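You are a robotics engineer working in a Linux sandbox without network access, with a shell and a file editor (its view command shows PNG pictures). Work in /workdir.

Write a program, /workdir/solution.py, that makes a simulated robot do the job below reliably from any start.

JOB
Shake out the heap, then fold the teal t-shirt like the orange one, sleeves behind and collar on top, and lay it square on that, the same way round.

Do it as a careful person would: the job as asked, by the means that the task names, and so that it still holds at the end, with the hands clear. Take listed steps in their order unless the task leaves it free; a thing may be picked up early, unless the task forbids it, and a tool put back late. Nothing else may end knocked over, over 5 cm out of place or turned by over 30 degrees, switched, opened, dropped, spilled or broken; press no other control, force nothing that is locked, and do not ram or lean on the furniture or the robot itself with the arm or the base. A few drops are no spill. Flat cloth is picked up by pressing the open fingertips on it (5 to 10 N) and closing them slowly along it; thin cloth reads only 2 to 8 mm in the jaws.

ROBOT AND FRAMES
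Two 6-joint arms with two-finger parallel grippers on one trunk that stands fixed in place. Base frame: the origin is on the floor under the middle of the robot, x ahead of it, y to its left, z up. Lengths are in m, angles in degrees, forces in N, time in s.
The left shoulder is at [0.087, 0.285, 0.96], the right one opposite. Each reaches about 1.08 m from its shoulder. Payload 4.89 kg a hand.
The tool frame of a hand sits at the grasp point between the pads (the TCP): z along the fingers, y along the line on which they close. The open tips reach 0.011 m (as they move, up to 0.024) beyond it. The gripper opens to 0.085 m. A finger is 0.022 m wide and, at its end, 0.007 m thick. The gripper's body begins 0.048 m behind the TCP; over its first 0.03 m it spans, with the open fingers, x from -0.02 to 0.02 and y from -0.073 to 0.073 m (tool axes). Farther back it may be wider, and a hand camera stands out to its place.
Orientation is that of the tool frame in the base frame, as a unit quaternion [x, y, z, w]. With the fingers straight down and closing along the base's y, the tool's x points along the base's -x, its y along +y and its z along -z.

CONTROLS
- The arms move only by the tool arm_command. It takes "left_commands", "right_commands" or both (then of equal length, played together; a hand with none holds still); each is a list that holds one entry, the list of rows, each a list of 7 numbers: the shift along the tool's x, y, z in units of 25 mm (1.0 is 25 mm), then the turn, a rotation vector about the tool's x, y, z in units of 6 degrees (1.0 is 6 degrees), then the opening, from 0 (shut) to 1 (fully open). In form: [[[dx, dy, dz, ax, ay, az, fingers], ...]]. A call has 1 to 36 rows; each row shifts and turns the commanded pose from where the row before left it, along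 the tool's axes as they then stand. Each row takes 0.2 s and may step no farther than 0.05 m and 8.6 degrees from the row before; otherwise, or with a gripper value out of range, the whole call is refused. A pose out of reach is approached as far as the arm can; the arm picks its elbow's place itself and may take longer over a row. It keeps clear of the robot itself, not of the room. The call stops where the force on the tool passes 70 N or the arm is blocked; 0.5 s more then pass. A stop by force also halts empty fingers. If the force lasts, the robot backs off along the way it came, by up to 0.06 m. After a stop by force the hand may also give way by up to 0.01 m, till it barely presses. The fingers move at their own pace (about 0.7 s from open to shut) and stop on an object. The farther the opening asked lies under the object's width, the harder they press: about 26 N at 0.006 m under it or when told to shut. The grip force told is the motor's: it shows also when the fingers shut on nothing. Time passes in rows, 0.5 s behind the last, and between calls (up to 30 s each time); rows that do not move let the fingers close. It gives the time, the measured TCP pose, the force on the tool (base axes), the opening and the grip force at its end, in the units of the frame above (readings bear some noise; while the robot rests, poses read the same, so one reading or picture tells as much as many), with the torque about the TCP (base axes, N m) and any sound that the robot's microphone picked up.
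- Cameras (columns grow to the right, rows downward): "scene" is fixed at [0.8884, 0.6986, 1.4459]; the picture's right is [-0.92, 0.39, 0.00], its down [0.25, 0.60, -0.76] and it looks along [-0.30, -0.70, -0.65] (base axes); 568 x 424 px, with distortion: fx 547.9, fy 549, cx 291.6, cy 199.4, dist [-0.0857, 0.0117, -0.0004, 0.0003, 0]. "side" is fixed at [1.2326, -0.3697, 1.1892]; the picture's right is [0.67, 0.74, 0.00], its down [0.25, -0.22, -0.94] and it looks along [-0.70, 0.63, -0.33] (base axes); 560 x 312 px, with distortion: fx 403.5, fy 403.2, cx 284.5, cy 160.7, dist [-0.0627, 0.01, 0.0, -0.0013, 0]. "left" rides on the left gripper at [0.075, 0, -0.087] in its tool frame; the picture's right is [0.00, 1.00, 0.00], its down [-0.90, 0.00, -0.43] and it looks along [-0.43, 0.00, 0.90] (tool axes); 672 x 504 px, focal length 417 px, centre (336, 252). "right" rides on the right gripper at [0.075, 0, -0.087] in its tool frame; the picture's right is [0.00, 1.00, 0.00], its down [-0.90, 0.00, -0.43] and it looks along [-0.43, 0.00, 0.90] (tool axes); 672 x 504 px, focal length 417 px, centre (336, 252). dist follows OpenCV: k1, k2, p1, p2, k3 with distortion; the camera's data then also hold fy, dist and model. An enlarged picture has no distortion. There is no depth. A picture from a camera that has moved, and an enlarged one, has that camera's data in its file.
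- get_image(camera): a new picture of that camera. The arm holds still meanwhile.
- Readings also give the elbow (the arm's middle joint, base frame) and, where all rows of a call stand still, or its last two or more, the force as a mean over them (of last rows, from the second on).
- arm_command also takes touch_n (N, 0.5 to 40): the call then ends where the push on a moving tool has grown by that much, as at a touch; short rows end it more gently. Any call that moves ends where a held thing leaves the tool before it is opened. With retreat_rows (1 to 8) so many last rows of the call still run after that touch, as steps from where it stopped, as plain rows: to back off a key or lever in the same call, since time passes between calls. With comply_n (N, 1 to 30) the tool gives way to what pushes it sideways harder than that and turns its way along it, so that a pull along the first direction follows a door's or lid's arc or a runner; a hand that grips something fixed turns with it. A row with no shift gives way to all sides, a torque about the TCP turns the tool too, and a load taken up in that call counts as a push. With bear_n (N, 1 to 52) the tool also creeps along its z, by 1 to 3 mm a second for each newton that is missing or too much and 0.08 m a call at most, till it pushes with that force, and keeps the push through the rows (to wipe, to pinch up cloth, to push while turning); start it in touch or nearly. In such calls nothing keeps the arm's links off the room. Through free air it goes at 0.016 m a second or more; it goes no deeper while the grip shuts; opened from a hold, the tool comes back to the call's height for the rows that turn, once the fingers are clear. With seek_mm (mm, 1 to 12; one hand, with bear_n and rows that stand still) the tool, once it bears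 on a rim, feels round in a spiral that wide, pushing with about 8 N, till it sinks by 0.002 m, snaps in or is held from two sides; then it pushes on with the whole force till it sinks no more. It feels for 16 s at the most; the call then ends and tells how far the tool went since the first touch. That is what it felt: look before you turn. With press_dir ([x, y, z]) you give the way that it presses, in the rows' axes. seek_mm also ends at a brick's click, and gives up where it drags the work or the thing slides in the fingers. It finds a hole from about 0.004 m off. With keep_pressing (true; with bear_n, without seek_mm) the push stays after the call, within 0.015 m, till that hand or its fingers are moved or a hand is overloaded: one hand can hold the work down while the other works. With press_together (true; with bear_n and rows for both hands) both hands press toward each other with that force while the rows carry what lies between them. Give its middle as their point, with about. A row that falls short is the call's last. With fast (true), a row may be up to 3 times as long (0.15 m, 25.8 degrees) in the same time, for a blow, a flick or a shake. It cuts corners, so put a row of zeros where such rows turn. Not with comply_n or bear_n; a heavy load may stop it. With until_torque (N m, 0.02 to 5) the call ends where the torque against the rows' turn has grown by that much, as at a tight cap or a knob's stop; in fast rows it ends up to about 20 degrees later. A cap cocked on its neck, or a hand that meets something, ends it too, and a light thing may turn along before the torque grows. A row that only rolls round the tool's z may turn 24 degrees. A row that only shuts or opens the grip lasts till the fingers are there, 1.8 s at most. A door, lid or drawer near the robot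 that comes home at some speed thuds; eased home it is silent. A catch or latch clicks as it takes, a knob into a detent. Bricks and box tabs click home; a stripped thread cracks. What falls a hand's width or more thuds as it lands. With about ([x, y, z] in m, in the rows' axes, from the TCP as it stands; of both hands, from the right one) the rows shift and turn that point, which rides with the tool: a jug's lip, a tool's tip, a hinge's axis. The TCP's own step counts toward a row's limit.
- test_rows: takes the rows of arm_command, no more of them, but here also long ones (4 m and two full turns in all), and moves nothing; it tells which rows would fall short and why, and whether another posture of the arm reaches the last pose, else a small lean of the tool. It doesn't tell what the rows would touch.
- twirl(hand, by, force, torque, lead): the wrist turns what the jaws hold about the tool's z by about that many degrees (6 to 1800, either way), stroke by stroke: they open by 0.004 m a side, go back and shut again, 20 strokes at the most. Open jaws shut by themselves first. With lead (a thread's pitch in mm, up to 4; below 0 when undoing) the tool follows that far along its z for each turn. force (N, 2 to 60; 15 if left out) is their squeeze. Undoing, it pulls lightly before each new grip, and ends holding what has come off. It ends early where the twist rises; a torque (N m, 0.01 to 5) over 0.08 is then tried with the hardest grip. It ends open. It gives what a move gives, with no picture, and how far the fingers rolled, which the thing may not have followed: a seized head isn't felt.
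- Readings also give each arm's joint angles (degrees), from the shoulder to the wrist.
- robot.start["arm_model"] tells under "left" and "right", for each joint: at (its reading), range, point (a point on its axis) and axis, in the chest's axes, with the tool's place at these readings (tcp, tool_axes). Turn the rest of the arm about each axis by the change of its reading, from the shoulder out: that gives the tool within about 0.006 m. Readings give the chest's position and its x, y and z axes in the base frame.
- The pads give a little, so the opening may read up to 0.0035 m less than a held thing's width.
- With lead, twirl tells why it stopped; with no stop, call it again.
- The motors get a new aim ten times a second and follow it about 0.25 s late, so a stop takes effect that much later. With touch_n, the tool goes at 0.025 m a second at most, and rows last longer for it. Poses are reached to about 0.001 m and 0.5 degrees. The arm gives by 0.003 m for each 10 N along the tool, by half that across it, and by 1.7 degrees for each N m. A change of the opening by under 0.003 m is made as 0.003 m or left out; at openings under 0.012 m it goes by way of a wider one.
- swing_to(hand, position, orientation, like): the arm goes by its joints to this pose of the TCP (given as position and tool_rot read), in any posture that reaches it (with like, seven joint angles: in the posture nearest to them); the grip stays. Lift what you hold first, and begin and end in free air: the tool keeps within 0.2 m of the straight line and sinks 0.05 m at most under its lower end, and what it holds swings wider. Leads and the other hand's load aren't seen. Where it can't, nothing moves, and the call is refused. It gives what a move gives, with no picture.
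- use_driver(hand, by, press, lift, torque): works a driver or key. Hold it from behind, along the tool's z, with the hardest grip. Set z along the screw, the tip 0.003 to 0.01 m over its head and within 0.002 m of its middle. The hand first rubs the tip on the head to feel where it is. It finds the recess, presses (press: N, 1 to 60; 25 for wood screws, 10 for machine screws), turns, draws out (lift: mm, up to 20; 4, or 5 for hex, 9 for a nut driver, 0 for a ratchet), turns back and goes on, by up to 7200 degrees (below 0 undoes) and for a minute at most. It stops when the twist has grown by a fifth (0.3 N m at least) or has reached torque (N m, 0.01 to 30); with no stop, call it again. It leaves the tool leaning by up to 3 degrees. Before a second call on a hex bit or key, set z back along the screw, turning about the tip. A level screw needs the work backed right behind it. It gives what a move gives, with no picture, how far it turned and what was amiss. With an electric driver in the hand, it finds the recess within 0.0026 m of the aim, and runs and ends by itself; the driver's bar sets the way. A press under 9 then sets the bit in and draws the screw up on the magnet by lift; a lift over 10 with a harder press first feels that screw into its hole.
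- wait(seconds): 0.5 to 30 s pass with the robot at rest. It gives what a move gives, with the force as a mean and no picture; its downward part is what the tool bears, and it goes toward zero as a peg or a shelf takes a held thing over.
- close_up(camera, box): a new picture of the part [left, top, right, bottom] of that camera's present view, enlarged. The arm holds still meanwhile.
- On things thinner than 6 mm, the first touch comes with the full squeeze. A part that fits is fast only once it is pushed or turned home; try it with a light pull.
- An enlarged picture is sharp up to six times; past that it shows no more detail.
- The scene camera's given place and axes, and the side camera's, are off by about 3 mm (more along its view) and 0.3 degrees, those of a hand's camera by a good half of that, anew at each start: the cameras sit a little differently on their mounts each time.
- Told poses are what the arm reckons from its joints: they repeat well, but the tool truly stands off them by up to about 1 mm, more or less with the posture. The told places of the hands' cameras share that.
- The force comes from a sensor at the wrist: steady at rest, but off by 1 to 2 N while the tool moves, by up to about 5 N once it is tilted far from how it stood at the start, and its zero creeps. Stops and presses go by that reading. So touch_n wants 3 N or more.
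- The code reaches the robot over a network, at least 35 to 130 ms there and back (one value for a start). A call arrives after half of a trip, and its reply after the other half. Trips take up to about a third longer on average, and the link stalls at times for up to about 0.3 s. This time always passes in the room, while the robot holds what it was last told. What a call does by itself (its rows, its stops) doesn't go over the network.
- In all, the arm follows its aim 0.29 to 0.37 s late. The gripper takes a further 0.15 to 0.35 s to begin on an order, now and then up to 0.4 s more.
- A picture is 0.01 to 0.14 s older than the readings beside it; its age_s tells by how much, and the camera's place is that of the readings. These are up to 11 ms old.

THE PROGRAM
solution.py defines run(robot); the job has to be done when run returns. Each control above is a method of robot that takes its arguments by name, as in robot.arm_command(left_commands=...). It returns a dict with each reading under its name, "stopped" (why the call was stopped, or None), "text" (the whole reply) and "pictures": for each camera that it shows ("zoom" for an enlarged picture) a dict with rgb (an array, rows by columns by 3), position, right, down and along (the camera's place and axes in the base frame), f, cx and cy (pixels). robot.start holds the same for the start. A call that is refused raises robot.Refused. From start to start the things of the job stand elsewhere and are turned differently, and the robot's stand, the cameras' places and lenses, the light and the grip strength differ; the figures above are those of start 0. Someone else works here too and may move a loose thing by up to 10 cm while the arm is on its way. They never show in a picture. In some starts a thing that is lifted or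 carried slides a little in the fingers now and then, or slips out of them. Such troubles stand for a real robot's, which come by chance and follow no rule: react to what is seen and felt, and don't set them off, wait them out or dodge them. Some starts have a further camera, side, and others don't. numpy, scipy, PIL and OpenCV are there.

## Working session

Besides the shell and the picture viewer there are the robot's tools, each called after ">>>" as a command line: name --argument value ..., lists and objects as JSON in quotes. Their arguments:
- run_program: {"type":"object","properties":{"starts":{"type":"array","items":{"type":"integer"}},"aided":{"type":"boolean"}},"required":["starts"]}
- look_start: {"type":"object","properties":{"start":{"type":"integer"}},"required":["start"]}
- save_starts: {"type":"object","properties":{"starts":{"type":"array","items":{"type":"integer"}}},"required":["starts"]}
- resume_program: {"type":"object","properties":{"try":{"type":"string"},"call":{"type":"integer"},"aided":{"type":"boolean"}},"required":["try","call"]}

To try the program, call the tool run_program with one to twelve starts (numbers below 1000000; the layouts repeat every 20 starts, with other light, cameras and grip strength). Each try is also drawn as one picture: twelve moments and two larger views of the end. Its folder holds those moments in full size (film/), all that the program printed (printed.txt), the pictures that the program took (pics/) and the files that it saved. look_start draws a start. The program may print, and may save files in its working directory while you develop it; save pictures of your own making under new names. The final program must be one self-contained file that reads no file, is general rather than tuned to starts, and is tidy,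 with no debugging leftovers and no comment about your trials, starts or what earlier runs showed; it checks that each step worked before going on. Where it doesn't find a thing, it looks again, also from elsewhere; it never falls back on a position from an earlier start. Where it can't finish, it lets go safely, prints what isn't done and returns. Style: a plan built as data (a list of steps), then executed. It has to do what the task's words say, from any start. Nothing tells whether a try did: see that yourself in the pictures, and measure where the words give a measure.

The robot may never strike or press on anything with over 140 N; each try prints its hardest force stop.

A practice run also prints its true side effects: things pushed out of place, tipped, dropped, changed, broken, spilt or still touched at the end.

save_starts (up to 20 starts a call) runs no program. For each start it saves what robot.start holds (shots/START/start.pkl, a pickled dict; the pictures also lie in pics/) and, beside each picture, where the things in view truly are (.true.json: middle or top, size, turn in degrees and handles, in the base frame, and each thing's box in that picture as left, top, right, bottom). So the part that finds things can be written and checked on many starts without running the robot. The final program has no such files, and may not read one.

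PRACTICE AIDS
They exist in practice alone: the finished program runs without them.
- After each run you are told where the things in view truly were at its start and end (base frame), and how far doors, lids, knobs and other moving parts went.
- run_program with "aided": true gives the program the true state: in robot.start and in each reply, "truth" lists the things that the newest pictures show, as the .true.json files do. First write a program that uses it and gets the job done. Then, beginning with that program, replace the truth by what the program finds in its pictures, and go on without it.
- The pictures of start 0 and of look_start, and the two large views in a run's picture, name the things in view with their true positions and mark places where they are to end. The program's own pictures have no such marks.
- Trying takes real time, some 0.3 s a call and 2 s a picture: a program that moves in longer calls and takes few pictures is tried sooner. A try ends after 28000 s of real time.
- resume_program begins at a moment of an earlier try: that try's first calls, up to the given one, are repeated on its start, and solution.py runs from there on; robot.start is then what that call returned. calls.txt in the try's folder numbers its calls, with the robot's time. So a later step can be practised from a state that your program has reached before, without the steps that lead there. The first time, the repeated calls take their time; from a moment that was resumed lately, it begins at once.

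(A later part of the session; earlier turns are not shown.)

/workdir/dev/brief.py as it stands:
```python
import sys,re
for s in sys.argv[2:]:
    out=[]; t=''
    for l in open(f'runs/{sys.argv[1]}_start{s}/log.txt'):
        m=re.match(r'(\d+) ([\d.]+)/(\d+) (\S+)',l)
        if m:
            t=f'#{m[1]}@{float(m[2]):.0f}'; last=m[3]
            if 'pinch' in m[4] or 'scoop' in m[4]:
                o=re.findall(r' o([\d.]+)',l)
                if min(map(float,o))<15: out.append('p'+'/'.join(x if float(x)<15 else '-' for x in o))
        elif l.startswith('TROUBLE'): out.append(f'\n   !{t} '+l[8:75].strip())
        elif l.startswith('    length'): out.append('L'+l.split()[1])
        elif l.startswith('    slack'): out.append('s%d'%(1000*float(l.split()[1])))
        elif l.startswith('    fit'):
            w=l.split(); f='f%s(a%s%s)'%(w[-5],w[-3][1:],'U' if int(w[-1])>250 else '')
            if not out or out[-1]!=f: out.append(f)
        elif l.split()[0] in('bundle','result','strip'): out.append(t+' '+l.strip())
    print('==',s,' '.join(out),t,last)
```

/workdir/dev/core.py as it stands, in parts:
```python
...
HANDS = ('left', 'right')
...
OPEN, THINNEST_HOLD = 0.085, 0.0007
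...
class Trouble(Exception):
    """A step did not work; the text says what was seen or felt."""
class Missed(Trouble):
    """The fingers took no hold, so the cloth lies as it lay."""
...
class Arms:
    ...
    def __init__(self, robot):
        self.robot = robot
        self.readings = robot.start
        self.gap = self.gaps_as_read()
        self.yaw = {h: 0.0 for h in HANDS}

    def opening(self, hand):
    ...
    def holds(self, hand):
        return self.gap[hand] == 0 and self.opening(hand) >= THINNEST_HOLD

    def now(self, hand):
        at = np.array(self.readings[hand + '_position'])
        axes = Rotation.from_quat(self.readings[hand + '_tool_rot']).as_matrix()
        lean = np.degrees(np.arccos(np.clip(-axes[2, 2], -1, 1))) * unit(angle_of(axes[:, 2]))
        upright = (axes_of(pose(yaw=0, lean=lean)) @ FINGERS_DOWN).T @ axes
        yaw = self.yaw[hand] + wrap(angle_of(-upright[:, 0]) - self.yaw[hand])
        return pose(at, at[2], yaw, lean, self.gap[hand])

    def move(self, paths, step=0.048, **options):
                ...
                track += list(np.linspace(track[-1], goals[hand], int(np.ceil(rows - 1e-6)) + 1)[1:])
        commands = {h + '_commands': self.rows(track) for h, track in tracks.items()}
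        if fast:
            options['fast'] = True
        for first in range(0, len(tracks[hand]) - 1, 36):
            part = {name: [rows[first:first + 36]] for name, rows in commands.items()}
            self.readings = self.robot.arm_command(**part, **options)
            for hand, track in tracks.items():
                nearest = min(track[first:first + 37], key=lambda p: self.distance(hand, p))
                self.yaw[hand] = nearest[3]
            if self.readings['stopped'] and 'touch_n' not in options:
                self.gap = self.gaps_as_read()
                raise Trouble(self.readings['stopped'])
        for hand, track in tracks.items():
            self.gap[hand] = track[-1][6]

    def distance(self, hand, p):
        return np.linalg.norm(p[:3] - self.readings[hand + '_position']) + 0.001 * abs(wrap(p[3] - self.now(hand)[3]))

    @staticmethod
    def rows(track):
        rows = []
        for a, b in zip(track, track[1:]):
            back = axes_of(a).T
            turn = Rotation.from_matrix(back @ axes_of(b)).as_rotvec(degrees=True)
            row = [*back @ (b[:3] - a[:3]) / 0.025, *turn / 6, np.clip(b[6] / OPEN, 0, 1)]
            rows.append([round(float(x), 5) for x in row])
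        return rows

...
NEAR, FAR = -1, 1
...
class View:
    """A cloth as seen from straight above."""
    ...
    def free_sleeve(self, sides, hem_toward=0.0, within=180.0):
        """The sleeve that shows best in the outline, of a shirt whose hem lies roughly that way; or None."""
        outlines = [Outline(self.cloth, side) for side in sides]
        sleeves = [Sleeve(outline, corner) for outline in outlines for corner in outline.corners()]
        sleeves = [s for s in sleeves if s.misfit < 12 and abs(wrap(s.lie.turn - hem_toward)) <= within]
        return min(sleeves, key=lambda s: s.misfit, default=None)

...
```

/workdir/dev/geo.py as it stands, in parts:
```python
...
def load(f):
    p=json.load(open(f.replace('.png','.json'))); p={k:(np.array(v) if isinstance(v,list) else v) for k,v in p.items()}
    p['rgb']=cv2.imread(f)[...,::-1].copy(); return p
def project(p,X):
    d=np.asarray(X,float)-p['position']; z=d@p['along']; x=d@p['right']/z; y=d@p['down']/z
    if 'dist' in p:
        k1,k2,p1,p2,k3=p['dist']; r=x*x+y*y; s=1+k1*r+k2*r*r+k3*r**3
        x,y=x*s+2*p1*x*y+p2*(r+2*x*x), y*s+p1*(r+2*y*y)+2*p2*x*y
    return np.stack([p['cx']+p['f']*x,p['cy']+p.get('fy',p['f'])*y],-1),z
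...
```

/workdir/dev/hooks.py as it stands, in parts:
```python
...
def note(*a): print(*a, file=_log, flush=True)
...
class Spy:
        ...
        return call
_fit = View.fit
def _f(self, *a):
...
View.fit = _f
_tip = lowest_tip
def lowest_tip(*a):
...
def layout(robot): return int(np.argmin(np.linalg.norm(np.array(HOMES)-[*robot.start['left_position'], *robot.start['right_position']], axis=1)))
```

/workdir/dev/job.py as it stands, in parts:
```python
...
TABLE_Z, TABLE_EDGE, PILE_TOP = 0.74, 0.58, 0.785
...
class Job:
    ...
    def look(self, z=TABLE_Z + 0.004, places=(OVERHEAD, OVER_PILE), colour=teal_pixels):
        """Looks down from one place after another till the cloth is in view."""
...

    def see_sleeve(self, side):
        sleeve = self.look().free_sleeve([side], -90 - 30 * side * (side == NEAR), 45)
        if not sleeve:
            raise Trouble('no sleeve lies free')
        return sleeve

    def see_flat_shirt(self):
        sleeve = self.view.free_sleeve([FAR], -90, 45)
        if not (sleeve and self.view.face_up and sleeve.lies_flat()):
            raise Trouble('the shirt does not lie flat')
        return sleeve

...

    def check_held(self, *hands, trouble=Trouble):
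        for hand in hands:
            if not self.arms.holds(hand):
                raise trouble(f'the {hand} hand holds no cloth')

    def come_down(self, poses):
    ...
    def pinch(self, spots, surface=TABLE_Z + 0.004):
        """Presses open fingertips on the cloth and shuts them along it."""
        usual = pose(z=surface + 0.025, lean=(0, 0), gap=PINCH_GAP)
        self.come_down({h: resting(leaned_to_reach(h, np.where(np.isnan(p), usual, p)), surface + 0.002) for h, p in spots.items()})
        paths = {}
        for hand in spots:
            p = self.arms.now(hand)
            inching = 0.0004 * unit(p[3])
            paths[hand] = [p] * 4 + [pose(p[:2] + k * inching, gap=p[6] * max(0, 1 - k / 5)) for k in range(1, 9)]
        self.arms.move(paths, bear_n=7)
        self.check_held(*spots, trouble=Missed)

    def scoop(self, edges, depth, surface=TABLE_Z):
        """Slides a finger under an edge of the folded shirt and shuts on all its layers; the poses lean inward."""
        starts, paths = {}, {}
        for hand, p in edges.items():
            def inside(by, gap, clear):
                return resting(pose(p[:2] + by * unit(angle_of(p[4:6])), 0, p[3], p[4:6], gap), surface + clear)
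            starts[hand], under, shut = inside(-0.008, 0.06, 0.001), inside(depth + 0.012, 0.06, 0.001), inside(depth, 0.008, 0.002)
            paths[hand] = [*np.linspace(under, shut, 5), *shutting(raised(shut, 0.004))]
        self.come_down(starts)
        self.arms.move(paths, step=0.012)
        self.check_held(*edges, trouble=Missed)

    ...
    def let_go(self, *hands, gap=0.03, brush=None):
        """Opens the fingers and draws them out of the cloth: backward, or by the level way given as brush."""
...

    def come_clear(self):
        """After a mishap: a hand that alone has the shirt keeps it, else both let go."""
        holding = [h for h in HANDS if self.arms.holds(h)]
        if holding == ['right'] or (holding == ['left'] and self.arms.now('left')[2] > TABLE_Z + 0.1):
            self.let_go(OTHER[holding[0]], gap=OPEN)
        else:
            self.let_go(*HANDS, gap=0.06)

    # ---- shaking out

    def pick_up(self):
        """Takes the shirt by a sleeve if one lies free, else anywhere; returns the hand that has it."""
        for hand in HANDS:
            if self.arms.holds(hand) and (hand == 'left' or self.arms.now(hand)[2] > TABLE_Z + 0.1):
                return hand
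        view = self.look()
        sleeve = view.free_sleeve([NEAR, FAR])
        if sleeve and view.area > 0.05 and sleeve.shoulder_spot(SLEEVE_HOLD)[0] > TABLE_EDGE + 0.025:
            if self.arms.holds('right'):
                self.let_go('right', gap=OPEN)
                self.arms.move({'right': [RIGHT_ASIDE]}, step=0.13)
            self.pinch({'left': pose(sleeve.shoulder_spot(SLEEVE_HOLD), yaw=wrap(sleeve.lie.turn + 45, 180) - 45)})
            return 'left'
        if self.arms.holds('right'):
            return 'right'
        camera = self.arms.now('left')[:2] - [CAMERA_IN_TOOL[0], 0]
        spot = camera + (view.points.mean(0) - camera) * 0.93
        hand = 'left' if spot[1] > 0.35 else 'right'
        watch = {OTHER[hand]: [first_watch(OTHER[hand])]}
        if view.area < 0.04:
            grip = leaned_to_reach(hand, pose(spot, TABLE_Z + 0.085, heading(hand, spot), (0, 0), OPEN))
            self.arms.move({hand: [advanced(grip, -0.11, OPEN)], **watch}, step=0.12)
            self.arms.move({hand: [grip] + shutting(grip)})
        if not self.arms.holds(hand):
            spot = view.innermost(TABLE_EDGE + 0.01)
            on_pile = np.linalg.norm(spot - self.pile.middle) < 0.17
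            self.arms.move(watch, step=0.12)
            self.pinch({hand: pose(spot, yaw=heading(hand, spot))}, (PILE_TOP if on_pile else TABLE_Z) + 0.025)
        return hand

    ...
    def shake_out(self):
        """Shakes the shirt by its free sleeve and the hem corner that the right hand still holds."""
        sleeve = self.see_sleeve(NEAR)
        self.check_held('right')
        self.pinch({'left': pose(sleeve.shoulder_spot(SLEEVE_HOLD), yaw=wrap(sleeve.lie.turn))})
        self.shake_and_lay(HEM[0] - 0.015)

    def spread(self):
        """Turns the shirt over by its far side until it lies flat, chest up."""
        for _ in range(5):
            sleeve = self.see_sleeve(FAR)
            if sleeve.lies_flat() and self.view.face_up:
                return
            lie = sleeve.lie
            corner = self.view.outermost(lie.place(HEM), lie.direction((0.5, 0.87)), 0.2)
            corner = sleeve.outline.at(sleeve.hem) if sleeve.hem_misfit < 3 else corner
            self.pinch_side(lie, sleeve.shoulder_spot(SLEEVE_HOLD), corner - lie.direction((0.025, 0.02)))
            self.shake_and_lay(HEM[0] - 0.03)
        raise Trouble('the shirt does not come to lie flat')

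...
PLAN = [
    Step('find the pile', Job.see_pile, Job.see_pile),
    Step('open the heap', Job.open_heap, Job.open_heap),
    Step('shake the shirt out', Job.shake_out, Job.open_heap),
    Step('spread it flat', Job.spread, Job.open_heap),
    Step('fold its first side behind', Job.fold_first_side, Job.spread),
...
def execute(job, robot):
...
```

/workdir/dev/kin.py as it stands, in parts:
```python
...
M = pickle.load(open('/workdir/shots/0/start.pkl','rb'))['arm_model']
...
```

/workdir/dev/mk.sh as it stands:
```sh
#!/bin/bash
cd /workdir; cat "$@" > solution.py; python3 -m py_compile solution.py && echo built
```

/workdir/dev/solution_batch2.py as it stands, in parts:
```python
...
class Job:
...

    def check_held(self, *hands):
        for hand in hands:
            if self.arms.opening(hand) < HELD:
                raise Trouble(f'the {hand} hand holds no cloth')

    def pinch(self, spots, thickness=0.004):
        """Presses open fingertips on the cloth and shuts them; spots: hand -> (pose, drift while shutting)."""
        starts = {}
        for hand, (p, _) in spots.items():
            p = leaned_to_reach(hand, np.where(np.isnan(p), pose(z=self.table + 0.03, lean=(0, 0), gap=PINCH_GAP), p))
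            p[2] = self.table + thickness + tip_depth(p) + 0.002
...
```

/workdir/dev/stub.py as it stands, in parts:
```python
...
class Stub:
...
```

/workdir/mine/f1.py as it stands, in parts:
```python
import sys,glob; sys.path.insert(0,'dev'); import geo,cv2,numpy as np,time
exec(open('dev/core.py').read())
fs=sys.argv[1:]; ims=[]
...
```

```bash
cd /workdir; python3 - <<'E'
s=open('dev/core.py').read()
s=s.replace("""                nearest = min(track[first:first + 37], key=lambda p: self.distance(hand, p))
                self.yaw[hand] = nearest[3]
""","""                self.yaw[hand] = (track[first][3] + track[first:first + 37][-1][3]) / 2
""")
a=s.index("    def distance(self"); s=s[:a]+s[s.index("    @staticmethod\n    def rows"):]
s=s.replace("        self.yaw = {h: 0.0 for h in HANDS}\n","        self.yaw = {h: 0.0 for h in HANDS}      # within half a turn of how far each wrist is wound\n")
open('dev/core.py','w').write(s)
s=open('dev/job.py').read()
s=s.replace("""    def check_held(self, *hands, trouble=Trouble):
        for hand in hands:
            if not self.arms.holds(hand):
                raise trouble(f'the {hand} hand holds no cloth')
""","""    def check_held(self, *hands):
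        for hand in hands:
            if not self.arms.holds(hand):
                raise Trouble(f'the {hand} hand holds no cloth')

    def check_taken(self, *hands):
        if not all(self.arms.holds(h) for h in hands):
            self.let_go(*hands)
            raise Missed('the fingers shut on no cloth')
""")
s=s.replace("self.check_held(*spots, trouble=Missed)","self.check_taken(*spots)").replace("self.check_held(*edges, trouble=Missed)","self.check_taken(*edges)")
a=s.index("    def come_clear"); b=s.index("    # ---- shaking out")
s=s[:a]+'''    def lifting(self, hand):
        return self.arms.holds(hand) and self.arms.now(hand)[2] > TABLE_Z + 0.12

    def come_clear(self):
        """After a mishap the hands let go, except for one that would drop the shirt or alone still has it."""
        keeps_right = self.lifting('right') or (self.arms.holds('right') and not self.arms.holds('left'))
        keeper = 'right' if keeps_right else 'left' if self.lifting('left') else None
        hands = [h for h in HANDS if h != keeper and self.arms.gap[h] < OPEN]
        if hands:
            self.let_go(*hands, gap=OPEN if keeper else 0.06)

'''+s[b:]
s=s.replace("""            if self.arms.holds(hand) and (hand == 'left' or self.arms.now(hand)[2] > TABLE_Z + 0.1):""","""            if self.lifting(hand):""")
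s=s.replace("""        for _ in range(5):
            sleeve = self.see_sleeve(FAR)""","""        if any(self.arms.holds(h) for h in HANDS):
            raise Trouble('the shirt hangs from one hand')
        for _ in range(5):
            sleeve = self.see_sleeve(FAR)""")
s=s.replace("""    def see_sleeve(self, side):
        sleeve = self.look().free_sleeve([side], -90 - 30 * side * (side == NEAR), 45)""","""    def see_sleeve(self, side, hem_toward=-90):
        sleeve = self.look().free_sleeve([side], hem_toward, 45)""").replace("self.see_sleeve(NEAR)","self.see_sleeve(NEAR, -60)")
s=s.replace("""        sleeve = self.view.free_sleeve([FAR], -90, 45)
        if not (sleeve and self.view.face_up""","""        sleeve = self.view.free_sleeve([FAR], -90, 45) if self.arms.now('left')[2] > 1.3 else self.see_sleeve(FAR)
        if not (sleeve and self.view.face_up""")
open('dev/job.py','w').write(s)
s=open('dev/hooks.py').read()
a=s.index('_fit = View.fit'); b=s.index('_tip = lowest_tip')
s=s[:a]+'''_fs = View.free_sleeve
def _f(self, *a):
    r = _fs(self, *a); note('    fit', r and (r.lie.origin.round(3).tolist(), round(r.lie.turn), r.lie.side), round(r.misfit, 1) if r else 'none', 'area', round(self.area, 3), 'print', len(self.chest_print)); return r
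View.free_sleeve = _f
'''+s[b:]
open('dev/hooks.py','w').write(s)
s=open('dev/brief.py').read()
s=s.replace("elif l.startswith('    slack'): out.append('s%d'%(1000*float(l.split()[1])))","elif l.startswith('    span'): out.append('s%d'%(1000*float(l.split()[2])))\n        elif l.split()[0] in('flat','folds'): out.append(l.strip().split(' Lie')[0])").replace("in('bundle','result','strip'): out.append(t+' '+l.strip())","in('box','result'): out.append('\\n   '+t+' '+l.strip().split(' Box')[0])")
open('dev/brief.py','w').write(s)
E
cat > dev/e7.py <<'E'

VARS = {
 2:  ('side', .036, .05, 1, .018, .92, .02, .06),
 5:  ('end', .036, .05, 1, .018, .92, .014, .10),
 7:  ('side', .036, .05, 0, .018, .92, .014, .10),
 9:  ('end', .042, .042, 0, .018, .85, .02, .06),
 11: ('side', .036, .05, 1, .028, .92, .014, .08),
 13: ('end', .042, .05, 1, .028, .85, .02, .08),
 14: ('end', .03, .05, 0, .028, .92, .014, .06),
 19: ('side', .036, .05, 1, .018, .85, .02, .10),
 0:  ('end', .036, .042, 1, .018, .92, .02, .08),
 1:  ('side', .036, .05, 0, .018, .85, .02, .08),
 4:  ('side', .036, .05, 1, .028, .92, .02, .06),
 6:  ('end', .036, .05, 0, .018, .92, .02, .10)}
VAR = {}
def run(robot):
    k = layout(robot)
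    VAR.update(zip(('flip', 'v', 'gap', 'brush', 'cuff', 'arc', 'hem_in', 'rise'), VARS[k]))
    note(k, VAR)
    robot = Spy(robot); robot.limit = 250
    for s in PLAN[-3:]: s.back_to = None
    try: execute(Job(robot), robot)
    except TimeUp as e: note('TROUBLE', repr(e))
    except Exception: note(traceback.format_exc())
E
dev/mk.sh dev/core.py dev/job.py dev/hooks.py dev/e7.py
cat > mine/t7.py <<'E'
import sys,os,glob; sys.path.insert(0,'/workdir/dev'); os.makedirs('/tmp/t',exist_ok=True); os.chdir('/tmp/t')
import stub,geo,numpy as np,cv2,traceback
G={}; exec(open('/workdir/solution.py').read(),G); G['_log']=sys.stdout
k=int(sys.argv[1])
L=lambda r,s,c: geo.load(glob.glob(f'/workdir/runs/{r}_start{s}/c{c:03d}*left.png')[0])
tips=iter([[.76,.05,1.2]]*2+[[.72,.18,1.0]]*2+[[.76,.05,.97]]*90)
G['lowest_tip']=lambda p,h: np.array(next(tips))
def synth(x,y,src):
    p=dict(src); im=np.full_like(p['rgb'],150)
    def fill(P,c):
        P=np.array(P)+[x,y]; cv2.fillPoly(im,[np.round(geo.project(p,np.c_[P,np.full(len(P),.752)])[0]).astype(np.int32)],c)
    fill([[-.12,-.105],[.12,-.105],[.12,.105],[-.12,.105]],(40,120,105)); fill([[-.08,-.03],[-.02,-.03],[-.02,.03],[-.08,.03]],(230,230,220))
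    p['rgb']=im; return p
pile=geo.load(glob.glob(f'/workdir/runs/0[01][067]_start{k}/c002*left.png')[0])
seq=iter([pile,L('010',14,4),L('010',14,27),L('010',14,37),L('010',14,47),L('010',14,55),L('010',14,61),L('010',14,67),pile,synth(.75,.1,L('010',14,67)),synth(.78,.6,pile)]+[pile]*5)
def pics(c,s):
    if c=='left' and s.r['left_position'][2]>1.3 and abs(s.r['left_position'][0]-.655)<.01: return next(seq)
    return pile
S=stub.Stub(pics,k); _a=S.arm_command
def a(**kw):
    o=_a(**kw)
    if '-q' in sys.argv: print('     q',S.q['left'].round(),S.q['right'].round())
    return o
S.arm_command=a
G['run'](S)
E
python3 -c "
import sys; sys.path.insert(0,'dev'); import kin; print(kin.M['left']['range'], kin.M['right']['range'])"; python3 mine/t7.py 2 -q | cut -c1-150 | tail -120
```

```text
built
[[-170.0, 170.0], [-95.0, 112.0], [0.0, 0.0], [2.0, 164.0], [-66.0, 273.0], [-170.0, 170.0], [-175.0, 175.0]] [[-170.0, 170.0], [-95.0, 112.0], [0.0, 0.0], [2.0, 164.0], [-66.0, 273.0], [-170.0, 170.0], [-175.0, 175.0]]
     q [  1.  38. 143. 221.  90. -89.] [ 23.  41. 124. 203. 105. -72.]
32 50.4/2 draw_out.carry | L 543,282,783 o3.0 F0,0,0 | R 585,-115,776 o3.0 F0,0,0 
     q [  1.  18. 148. 206.  91. -89.] [ 25.  28. 128. 193. 106. -71.]
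33 52.4/2 draw_out.let_go | L 517,282,862 o30.0 F0,0,0 | R 559,-115,855 o30.0 F0,0,0 
   !! jump left 5 [0.655 0.16  1.315] [  1.  18. -40. -29.  -1.  16.]
     q [12. 31. 22. 53. 90. 12.] [ 10.   7. 104. 111.  90.  10.]
34 54.2/2 see_sleeve.look | L 655,160,1315 o85.0 F0,0,0 | R 550,-200,1000 o85.0 F0,0,0 
35 see_sleeve.look PIC left 
    fit ([0.75, 0.34], -95, 1) 1.2 area 0.159 print 0
    flat 1.2 [0.475 0.013 0.017]
     q [  4.  73.  28. 101.  90. -93.] [ 11.  59.  56. 115.  90. -72.]
36 56.8/2 pinch.come_down | L 941,231,767 o42.0 F0,0,0 | R 837,-127,767 o42.0 F0,0,0 
     q [  4.  73.  28. 101.  90. -93.] [ 12.  60.  56. 115.  90. -72.]
37 59.8/2 pinch_side.pinch | L 940,228,767 o3.0 F0,0,0 | R 838,-124,767 o3.0 F0,0,0 
     q [  0.  40.  20.  72.  90. -90.] [ 16.  46.  20.  82.  92. -74.]
38 62.2/3 lift_line.carry | L 820,282,1265 o3.0 F0,0,0 | R 820,-73,1207 o3.0 F0,0,0 
     q [  0.  40.  20.  72.  90. -90.] [ 12.  40.  31.  87.  91. -78.]
39 65.0/3 shake_and_lay.lift_line | L 820,282,1265 o3.0 F0,0,0 | R 820,-123,1207 o3.0 F0,0,0 
    span 0.355 0.405
     q [ -0.  43.  18.  78.  89. -90.] [ 12.  46.  22.  88.  91. -78.]
40 67.4/3 shake_and_lay.carry | L 860,282,1265 o3.0 F0,0,0 | R 860,-115,1207 o3.0 F0,0,0 
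41 spread.shake_and_lay PIC scene 
     q [  1.  37. 146. 223.  90. -89.] [ 23.  41. 124. 203. 105. -72.]
42 72.2/3 draw_out.carry | L 528,282,786 o3.0 F0,0,0 | R 585,-115,776 o3.0 F0,0,0 
     q [  1.  17. 150. 207.  91. -89.] [ 25.  28. 128. 193. 106. -71.]
43 74.2/3 draw_out.let_go | L 502,282,865 o30.0 F0,0,0 | R 559,-115,855 o30.0 F0,0,0 
   !! jump left 5 [0.655 0.16  1.315] [  1.  18. -41. -29.  -1.  16.]
     q [12. 31. 22. 53. 90. 12.] [ 10.   7. 104. 111.  90.  10.]
44 76.0/3 see_sleeve.look | L 655,160,1315 o85.0 F0,0,0 | R 550,-200,1000 o85.0 F0,0,0 
45 see_sleeve.look PIC left 
    fit ([0.723, 0.36], -91, 1) 0.9 area 0.164 print 859
    flat 1.0 [0.486 0.009 0.011]
    fit ([0.723, 0.36], -91, 1) 0.9 area 0.164 print 859
    flat 1.0 [0.486 0.009 0.011]
     q [ -2.  53.  68. 122.  90. -90.] [ 13.  61.  53. 114.  90. -78.]
46 78.6/3 pinch.come_down | L 839,310,767 o42.0 F0,0,0 | R 838,-101,767 o42.0 F0,0,0 
     q [ -2.  53.  68. 121.  90. -90.] [ 13.  61.  53. 114.  90. -78.]
47 81.6/4 pinch_side.pinch | L 839,307,767 o3.0 F0,0,0 | R 838,-98,767 o3.0 F0,0,0 
     q [ -3.  33.  45.  87.  89. -93.] [ 16.  47.  24.  82.  92. -74.]
48 83.6/4 lift_line.carry | L 820,328,1182 o3.0 F0,0,0 | R 820,-77,1167 o3.0 F0,0,0 
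     q [ -3.  33.  45.  87.  89. -93.] [ 12.  41.  34.  86.  92. -78.]
49 86.4/4 fold_first_side.lift_line | L 820,328,1182 o3.0 F0,0,0 | R 820,-127,1167 o3.0 F0,0,0 
    span 0.405 0.455
     q [ -6.  39. 136. 215.  86. -95.] [ 21.  43. 120. 200. 103. -73.]
50 90.8/4 draw_out.carry | L 605,328,779 o3.0 F0,0,0 | R 620,-119,776 o3.0 F0,0,0 
     q [ -7.  22. 141. 203.  86. -95.] [ 22.  30. 124. 191. 104. -72.]
51 92.8/4 draw_out.let_go | L 580,328,857 o30.0 F0,0,0 | R 594,-119,855 o30.0 F0,0,0 
     q [12. 31. 22. 53. 90. 12.] [ 10.   7. 104. 111.  90.  10.]
52 94.6/4 see_sleeve.look | L 655,160,1315 o85.0 F0,0,0 | R 550,-200,1000 o85.0 F0,0,0 
53 see_sleeve.look PIC left 
    fit ([0.706, 0.367], -91, 1) 2.4 area 0.14 print 0
    flat 0.5 [0.483 0.003 0.006]
    folds [0.11  0.111 0.112] Lie(origin=array([0.70590446, 0.36683975]), turn=np.float64(-88.39147862466334), side=1)
     q [   3.   74.   26.  100.   90. -124.] [ 13.  66.  42. 108.  90. -79.]
54 97.4/4 pinch.come_down | L 947,244,768 o34.0 F0,0,0 | R 868,-95,768 o34.0 F0,0,0 
     q [   3.   73.   27.  101.   90. -124.] [ 13.  66.  42. 108.  90. -78.]
55 100.4/4 fold_second_side.pinch | L 945,242,768 o3.0 F0,0,0 | R 867,-92,768 o3.0 F0,0,0 
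     q [   4.   38.   96.  134.   90. -110.] [ 15.  50.  73. 124.  90. -77.]
56 104.2/5 fold_over.carry | L 694,243,778 o3.0 F0,0,0 | R 754,-95,772 o3.0 F0,0,0 
57 execute.fold_second_side PIC scene 
     q [   4.   29.  103.  132.   90. -109.] [ 16.  41.  82. 123.  90. -76.]
58 106.2/5 fold_second_side.let_go | L 644,242,828 o30.0 F0,0,0 | R 704,-97,822 o30.0 F0,0,0 
     q [12. 31. 22. 53. 90. 12.] [ 10.   7. 104. 111.  90.  10.]
59 108.0/5 see_folded.look | L 655,160,1315 o85.0 F0,0,0 | R 550,-200,1000 o85.0 F0,0,0 
60 see_folded.look PIC left 
    box [0.709, 0.121, 91.609, 0.475, 0.206, 0.969]
     q [ 26.  71.  31. 102.  90.  28.] [ 22.  42. 114. 189. 102.  16.]
61 110.6/5 pinch.come_down | L 795,-92,771 o34.0 F0,0,0 | R 640,-102,774 o34.0 F0,0,0 
     q [ 26.  72.  30. 102.  90.  28.] [ 21.  42. 114. 189. 102.  16.]
62 113.6/5 fold_hem_up.pinch | L 798,-92,771 o3.0 F0,0,0 | R 643,-102,774 o3.0 F0,0,0 
     q [-12.  46.  83. 122.  61. -12.] [ 50.  69.  48. 140. 116.  43.]
63 117.6/5 fold_over.carry | L 783,316,789 o3.0 F0,0,0 | R 629,312,783 o3.0 F0,0,0 
     q [-14.  40.  80. 112.  61. -14.] [ 52.  61.  51. 135. 117.  44.]
64 119.6/5 fold_hem_up.let_go | L 783,336,871 o30.0 F0,0,0 | R 606,312,864 o30.0 F0,0,0 
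     q [12. 31. 22. 53. 90. 12.] [ 10.   7. 104. 111.  90.  10.]
65 121.2/5 see_folded.look | L 655,160,1315 o85.0 F0,0,0 | R 550,-200,1000 o85.0 F0,0,0 
66 see_folded.look PIC left 
    box [0.708, 0.263, 92.109, 0.248, 0.212, 0.934]
     q [ -4.  74.  22.  62.  90. -92.] [ 55.  70.  52. 153. 124. -47.]
67 124.2/6 scoop.come_down | L 814,341,779 o60.0 F0,0,0 | R 591,332,780 o60.0 F0,0,0 
     q [ -4.  77.  20.  54.  91. -91.] [ 53.  74.  46. 152. 123. -49.]
68 127.4/6 turn_over.scoop | L 783,339,767 o3.0 F0,0,0 | R 623,334,767 o3.0 F0,0,0 
     q [ 5. 60. 18. 55. 80.  5.] [ 45.  39.  79. 154. 119.  34.]
69 131.0/6 turn_over.carry | L 791,181,993 o3.0 F0,0,0 | R 626,175,993 o3.0 F0,0,0 
70 execute.turn_over PIC scene 
     q [ -7.  15. 104. 112.  45.  80.] [ 13.  24.  96. 133.  46. -72.]
71 135.6/6 turn_over.carry | L 626,183,998 o3.0 F0,0,0 | R 626,17,998 o3.0 F0,0,0 
72 execute.turn_over PIC scene 
     q [ -5.  55.  73. 124.  45. 173.] [ 10.  63.  62. 135.  46.  14.]
73 139.2/6 turn_over.carry | L 824,183,775 o3.0 F0,0,0 | R 824,17,775 o3.0 F0,0,0 
74 execute.turn_over PIC scene 
     q [ -7.  49.  73. 114.  45. 170.] [  8.  55.  64. 127.  46.  11.]
75 141.2/6 turn_over.let_go | L 824,211,851 o35.0 F0,0,0 | R 824,-11,851 o35.0 F0,0,0 
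     q [-26.  22.  36.  59.  90. -26.] [ 10.   7. 104. 111.  90.  10.]
76 144.0/7 see_pile.look | L 655,560,1315 o85.0 F0,0,0 | R 550,-200,1000 o85.0 F0,0,0 
77 see_pile.look PIC left 
     q [12. 31. 22. 53. 90. 12.] [ 10.   7. 104. 111.  90.  10.]
78 145.4/7 see_folded.look | L 655,160,1315 o85.0 F0,0,0 | R 550,-200,1000 o85.0 F0,0,0 
79 see_folded.look PIC left 
    box [0.751, 0.101, 0.0, 0.244, 0.212, 0.997]
     q [-11.  49.  89. 124.  36. -18.] [ 10.   7. 104. 111.  90.  10.]
80 147.8/7 scoop.come_down | L 751,215,781 o60.0 F0,0,0 | R 550,-200,1000 o85.0 F0,0,0 
     q [ -7.  51.  89. 131.  36. -12.] [ 10.   7. 104. 111.  90.  10.]
81 151.2/7 lay_on_pile.scoop | L 751,173,766 o3.0 F0,0,0 | R 550,-200,1000 o85.0 F0,0,0 
82 execute.lay_on_pile PIC scene 
     q [-21.  56.  59.  79.  46. -47.] [ 10.   7. 104. 111.  90.  10.]
83 153.8/7 lay_on_pile.carry | L 808,388,828 o3.0 F0,0,0 | R 550,-200,1000 o85.0 F0,0,0 
84 execute.lay_on_pile PIC scene 
     q [-46.  58.  56.  75.  48. -51.] [ 10.   7. 104. 111.  90.  10.]
85 157.4/7 lay_on_pile.carry | L 746,707,821 o3.0 F0,0,0 | R 550,-200,1000 o85.0 F0,0,0 
     q [-48.  57.  48.  64.  49. -53.] [ 10.   7. 104. 111.  90.  10.]
86 159.4/7 lay_on_pile.let_go | L 739,740,892 o35.0 F0,0,0 | R 550,-200,1000 o85.0 F0,0,0 
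     q [-26.  22.  36.  59.  90. -26.] [ 10.   7. 104. 111.  90.  10.]
87 160.8/7 square_up.look | L 655,560,1315 o85.0 F0,0,0 | R 550,-200,1000 o85.0 F0,0,0 
88 square_up.look PIC left 
    result [0.0, -0.036, -11.0, 0.226, 0.199, 0.995] Box(middle=array([0.76063145, 0.63281899]), ahead=np.float64(11.227573696640384), length=np.float
   !! jump left 0 [0.616 0.584 1.219] [ -7. -18.  42.  33.  -6.  -6.]
     q [-52.  -7. 127. 144.  63. -46.] [ 10.   7. 104. 111.  90.  10.]
89 162.0/7 execute.square_up | L 538,633,1026 o85.0 F0,0,0 | R 550,-200,1000 o85.0 F0,0,0 
90 execute.square_up PIC left 
```

```bash
cd /workdir; ls; ls dev mine runs | head -200; wc -l dev/core.py dev/job.py dev/hooks.py dev/e7.py
```

```text
__pycache__
dev
mine
pics
runs
shots
solution.py
start0
dev:
brief.py
core.py
core_v1.py
core_v2.py
core_v3.py
e1.py
e2.py
e3.py
e4.py
e5.py
e6.py
e7.py
geo.py
hooks.py
job.py
job_v1.py
job_v2.py
job_v3.py
kin.py
lib.py
looks.py
mk.sh
mont.py
solution_batch2.py
stub.py

mine:
col.py
f1.py
f2.py
f3.py
looks.txt
m.png
m2.png
o.py
o1.py
sheet.py
sheet_left.png
sheet_right.png
sheet_scene.png
sheet_side.png
t4.py
t5.py
t6.py
t7.py
tr.py

runs:
002_start0
003_start0
004_start0
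004_start13
004_start2
004_start3
005_start0
006_start0
006_start1
006_start10
006_start11
006_start2
006_start3
006_start4
006_start5
006_start6
006_start7
006_start8
006_start9
007_start0
007_start11
007_start13
007_start14
007_start15
007_start19
007_start2
007_start4
007_start5
007_start6
007_start7
007_start9
008_start5
009_start13
010_start0
010_start1
010_start11
010_start13
010_start14
010_start19
010_start2
010_start4
010_start5
010_start6
010_start7
010_start9
  407 dev/core.py
  487 dev/job.py
   38 dev/hooks.py
   24 dev/e7.py
  956 total
```

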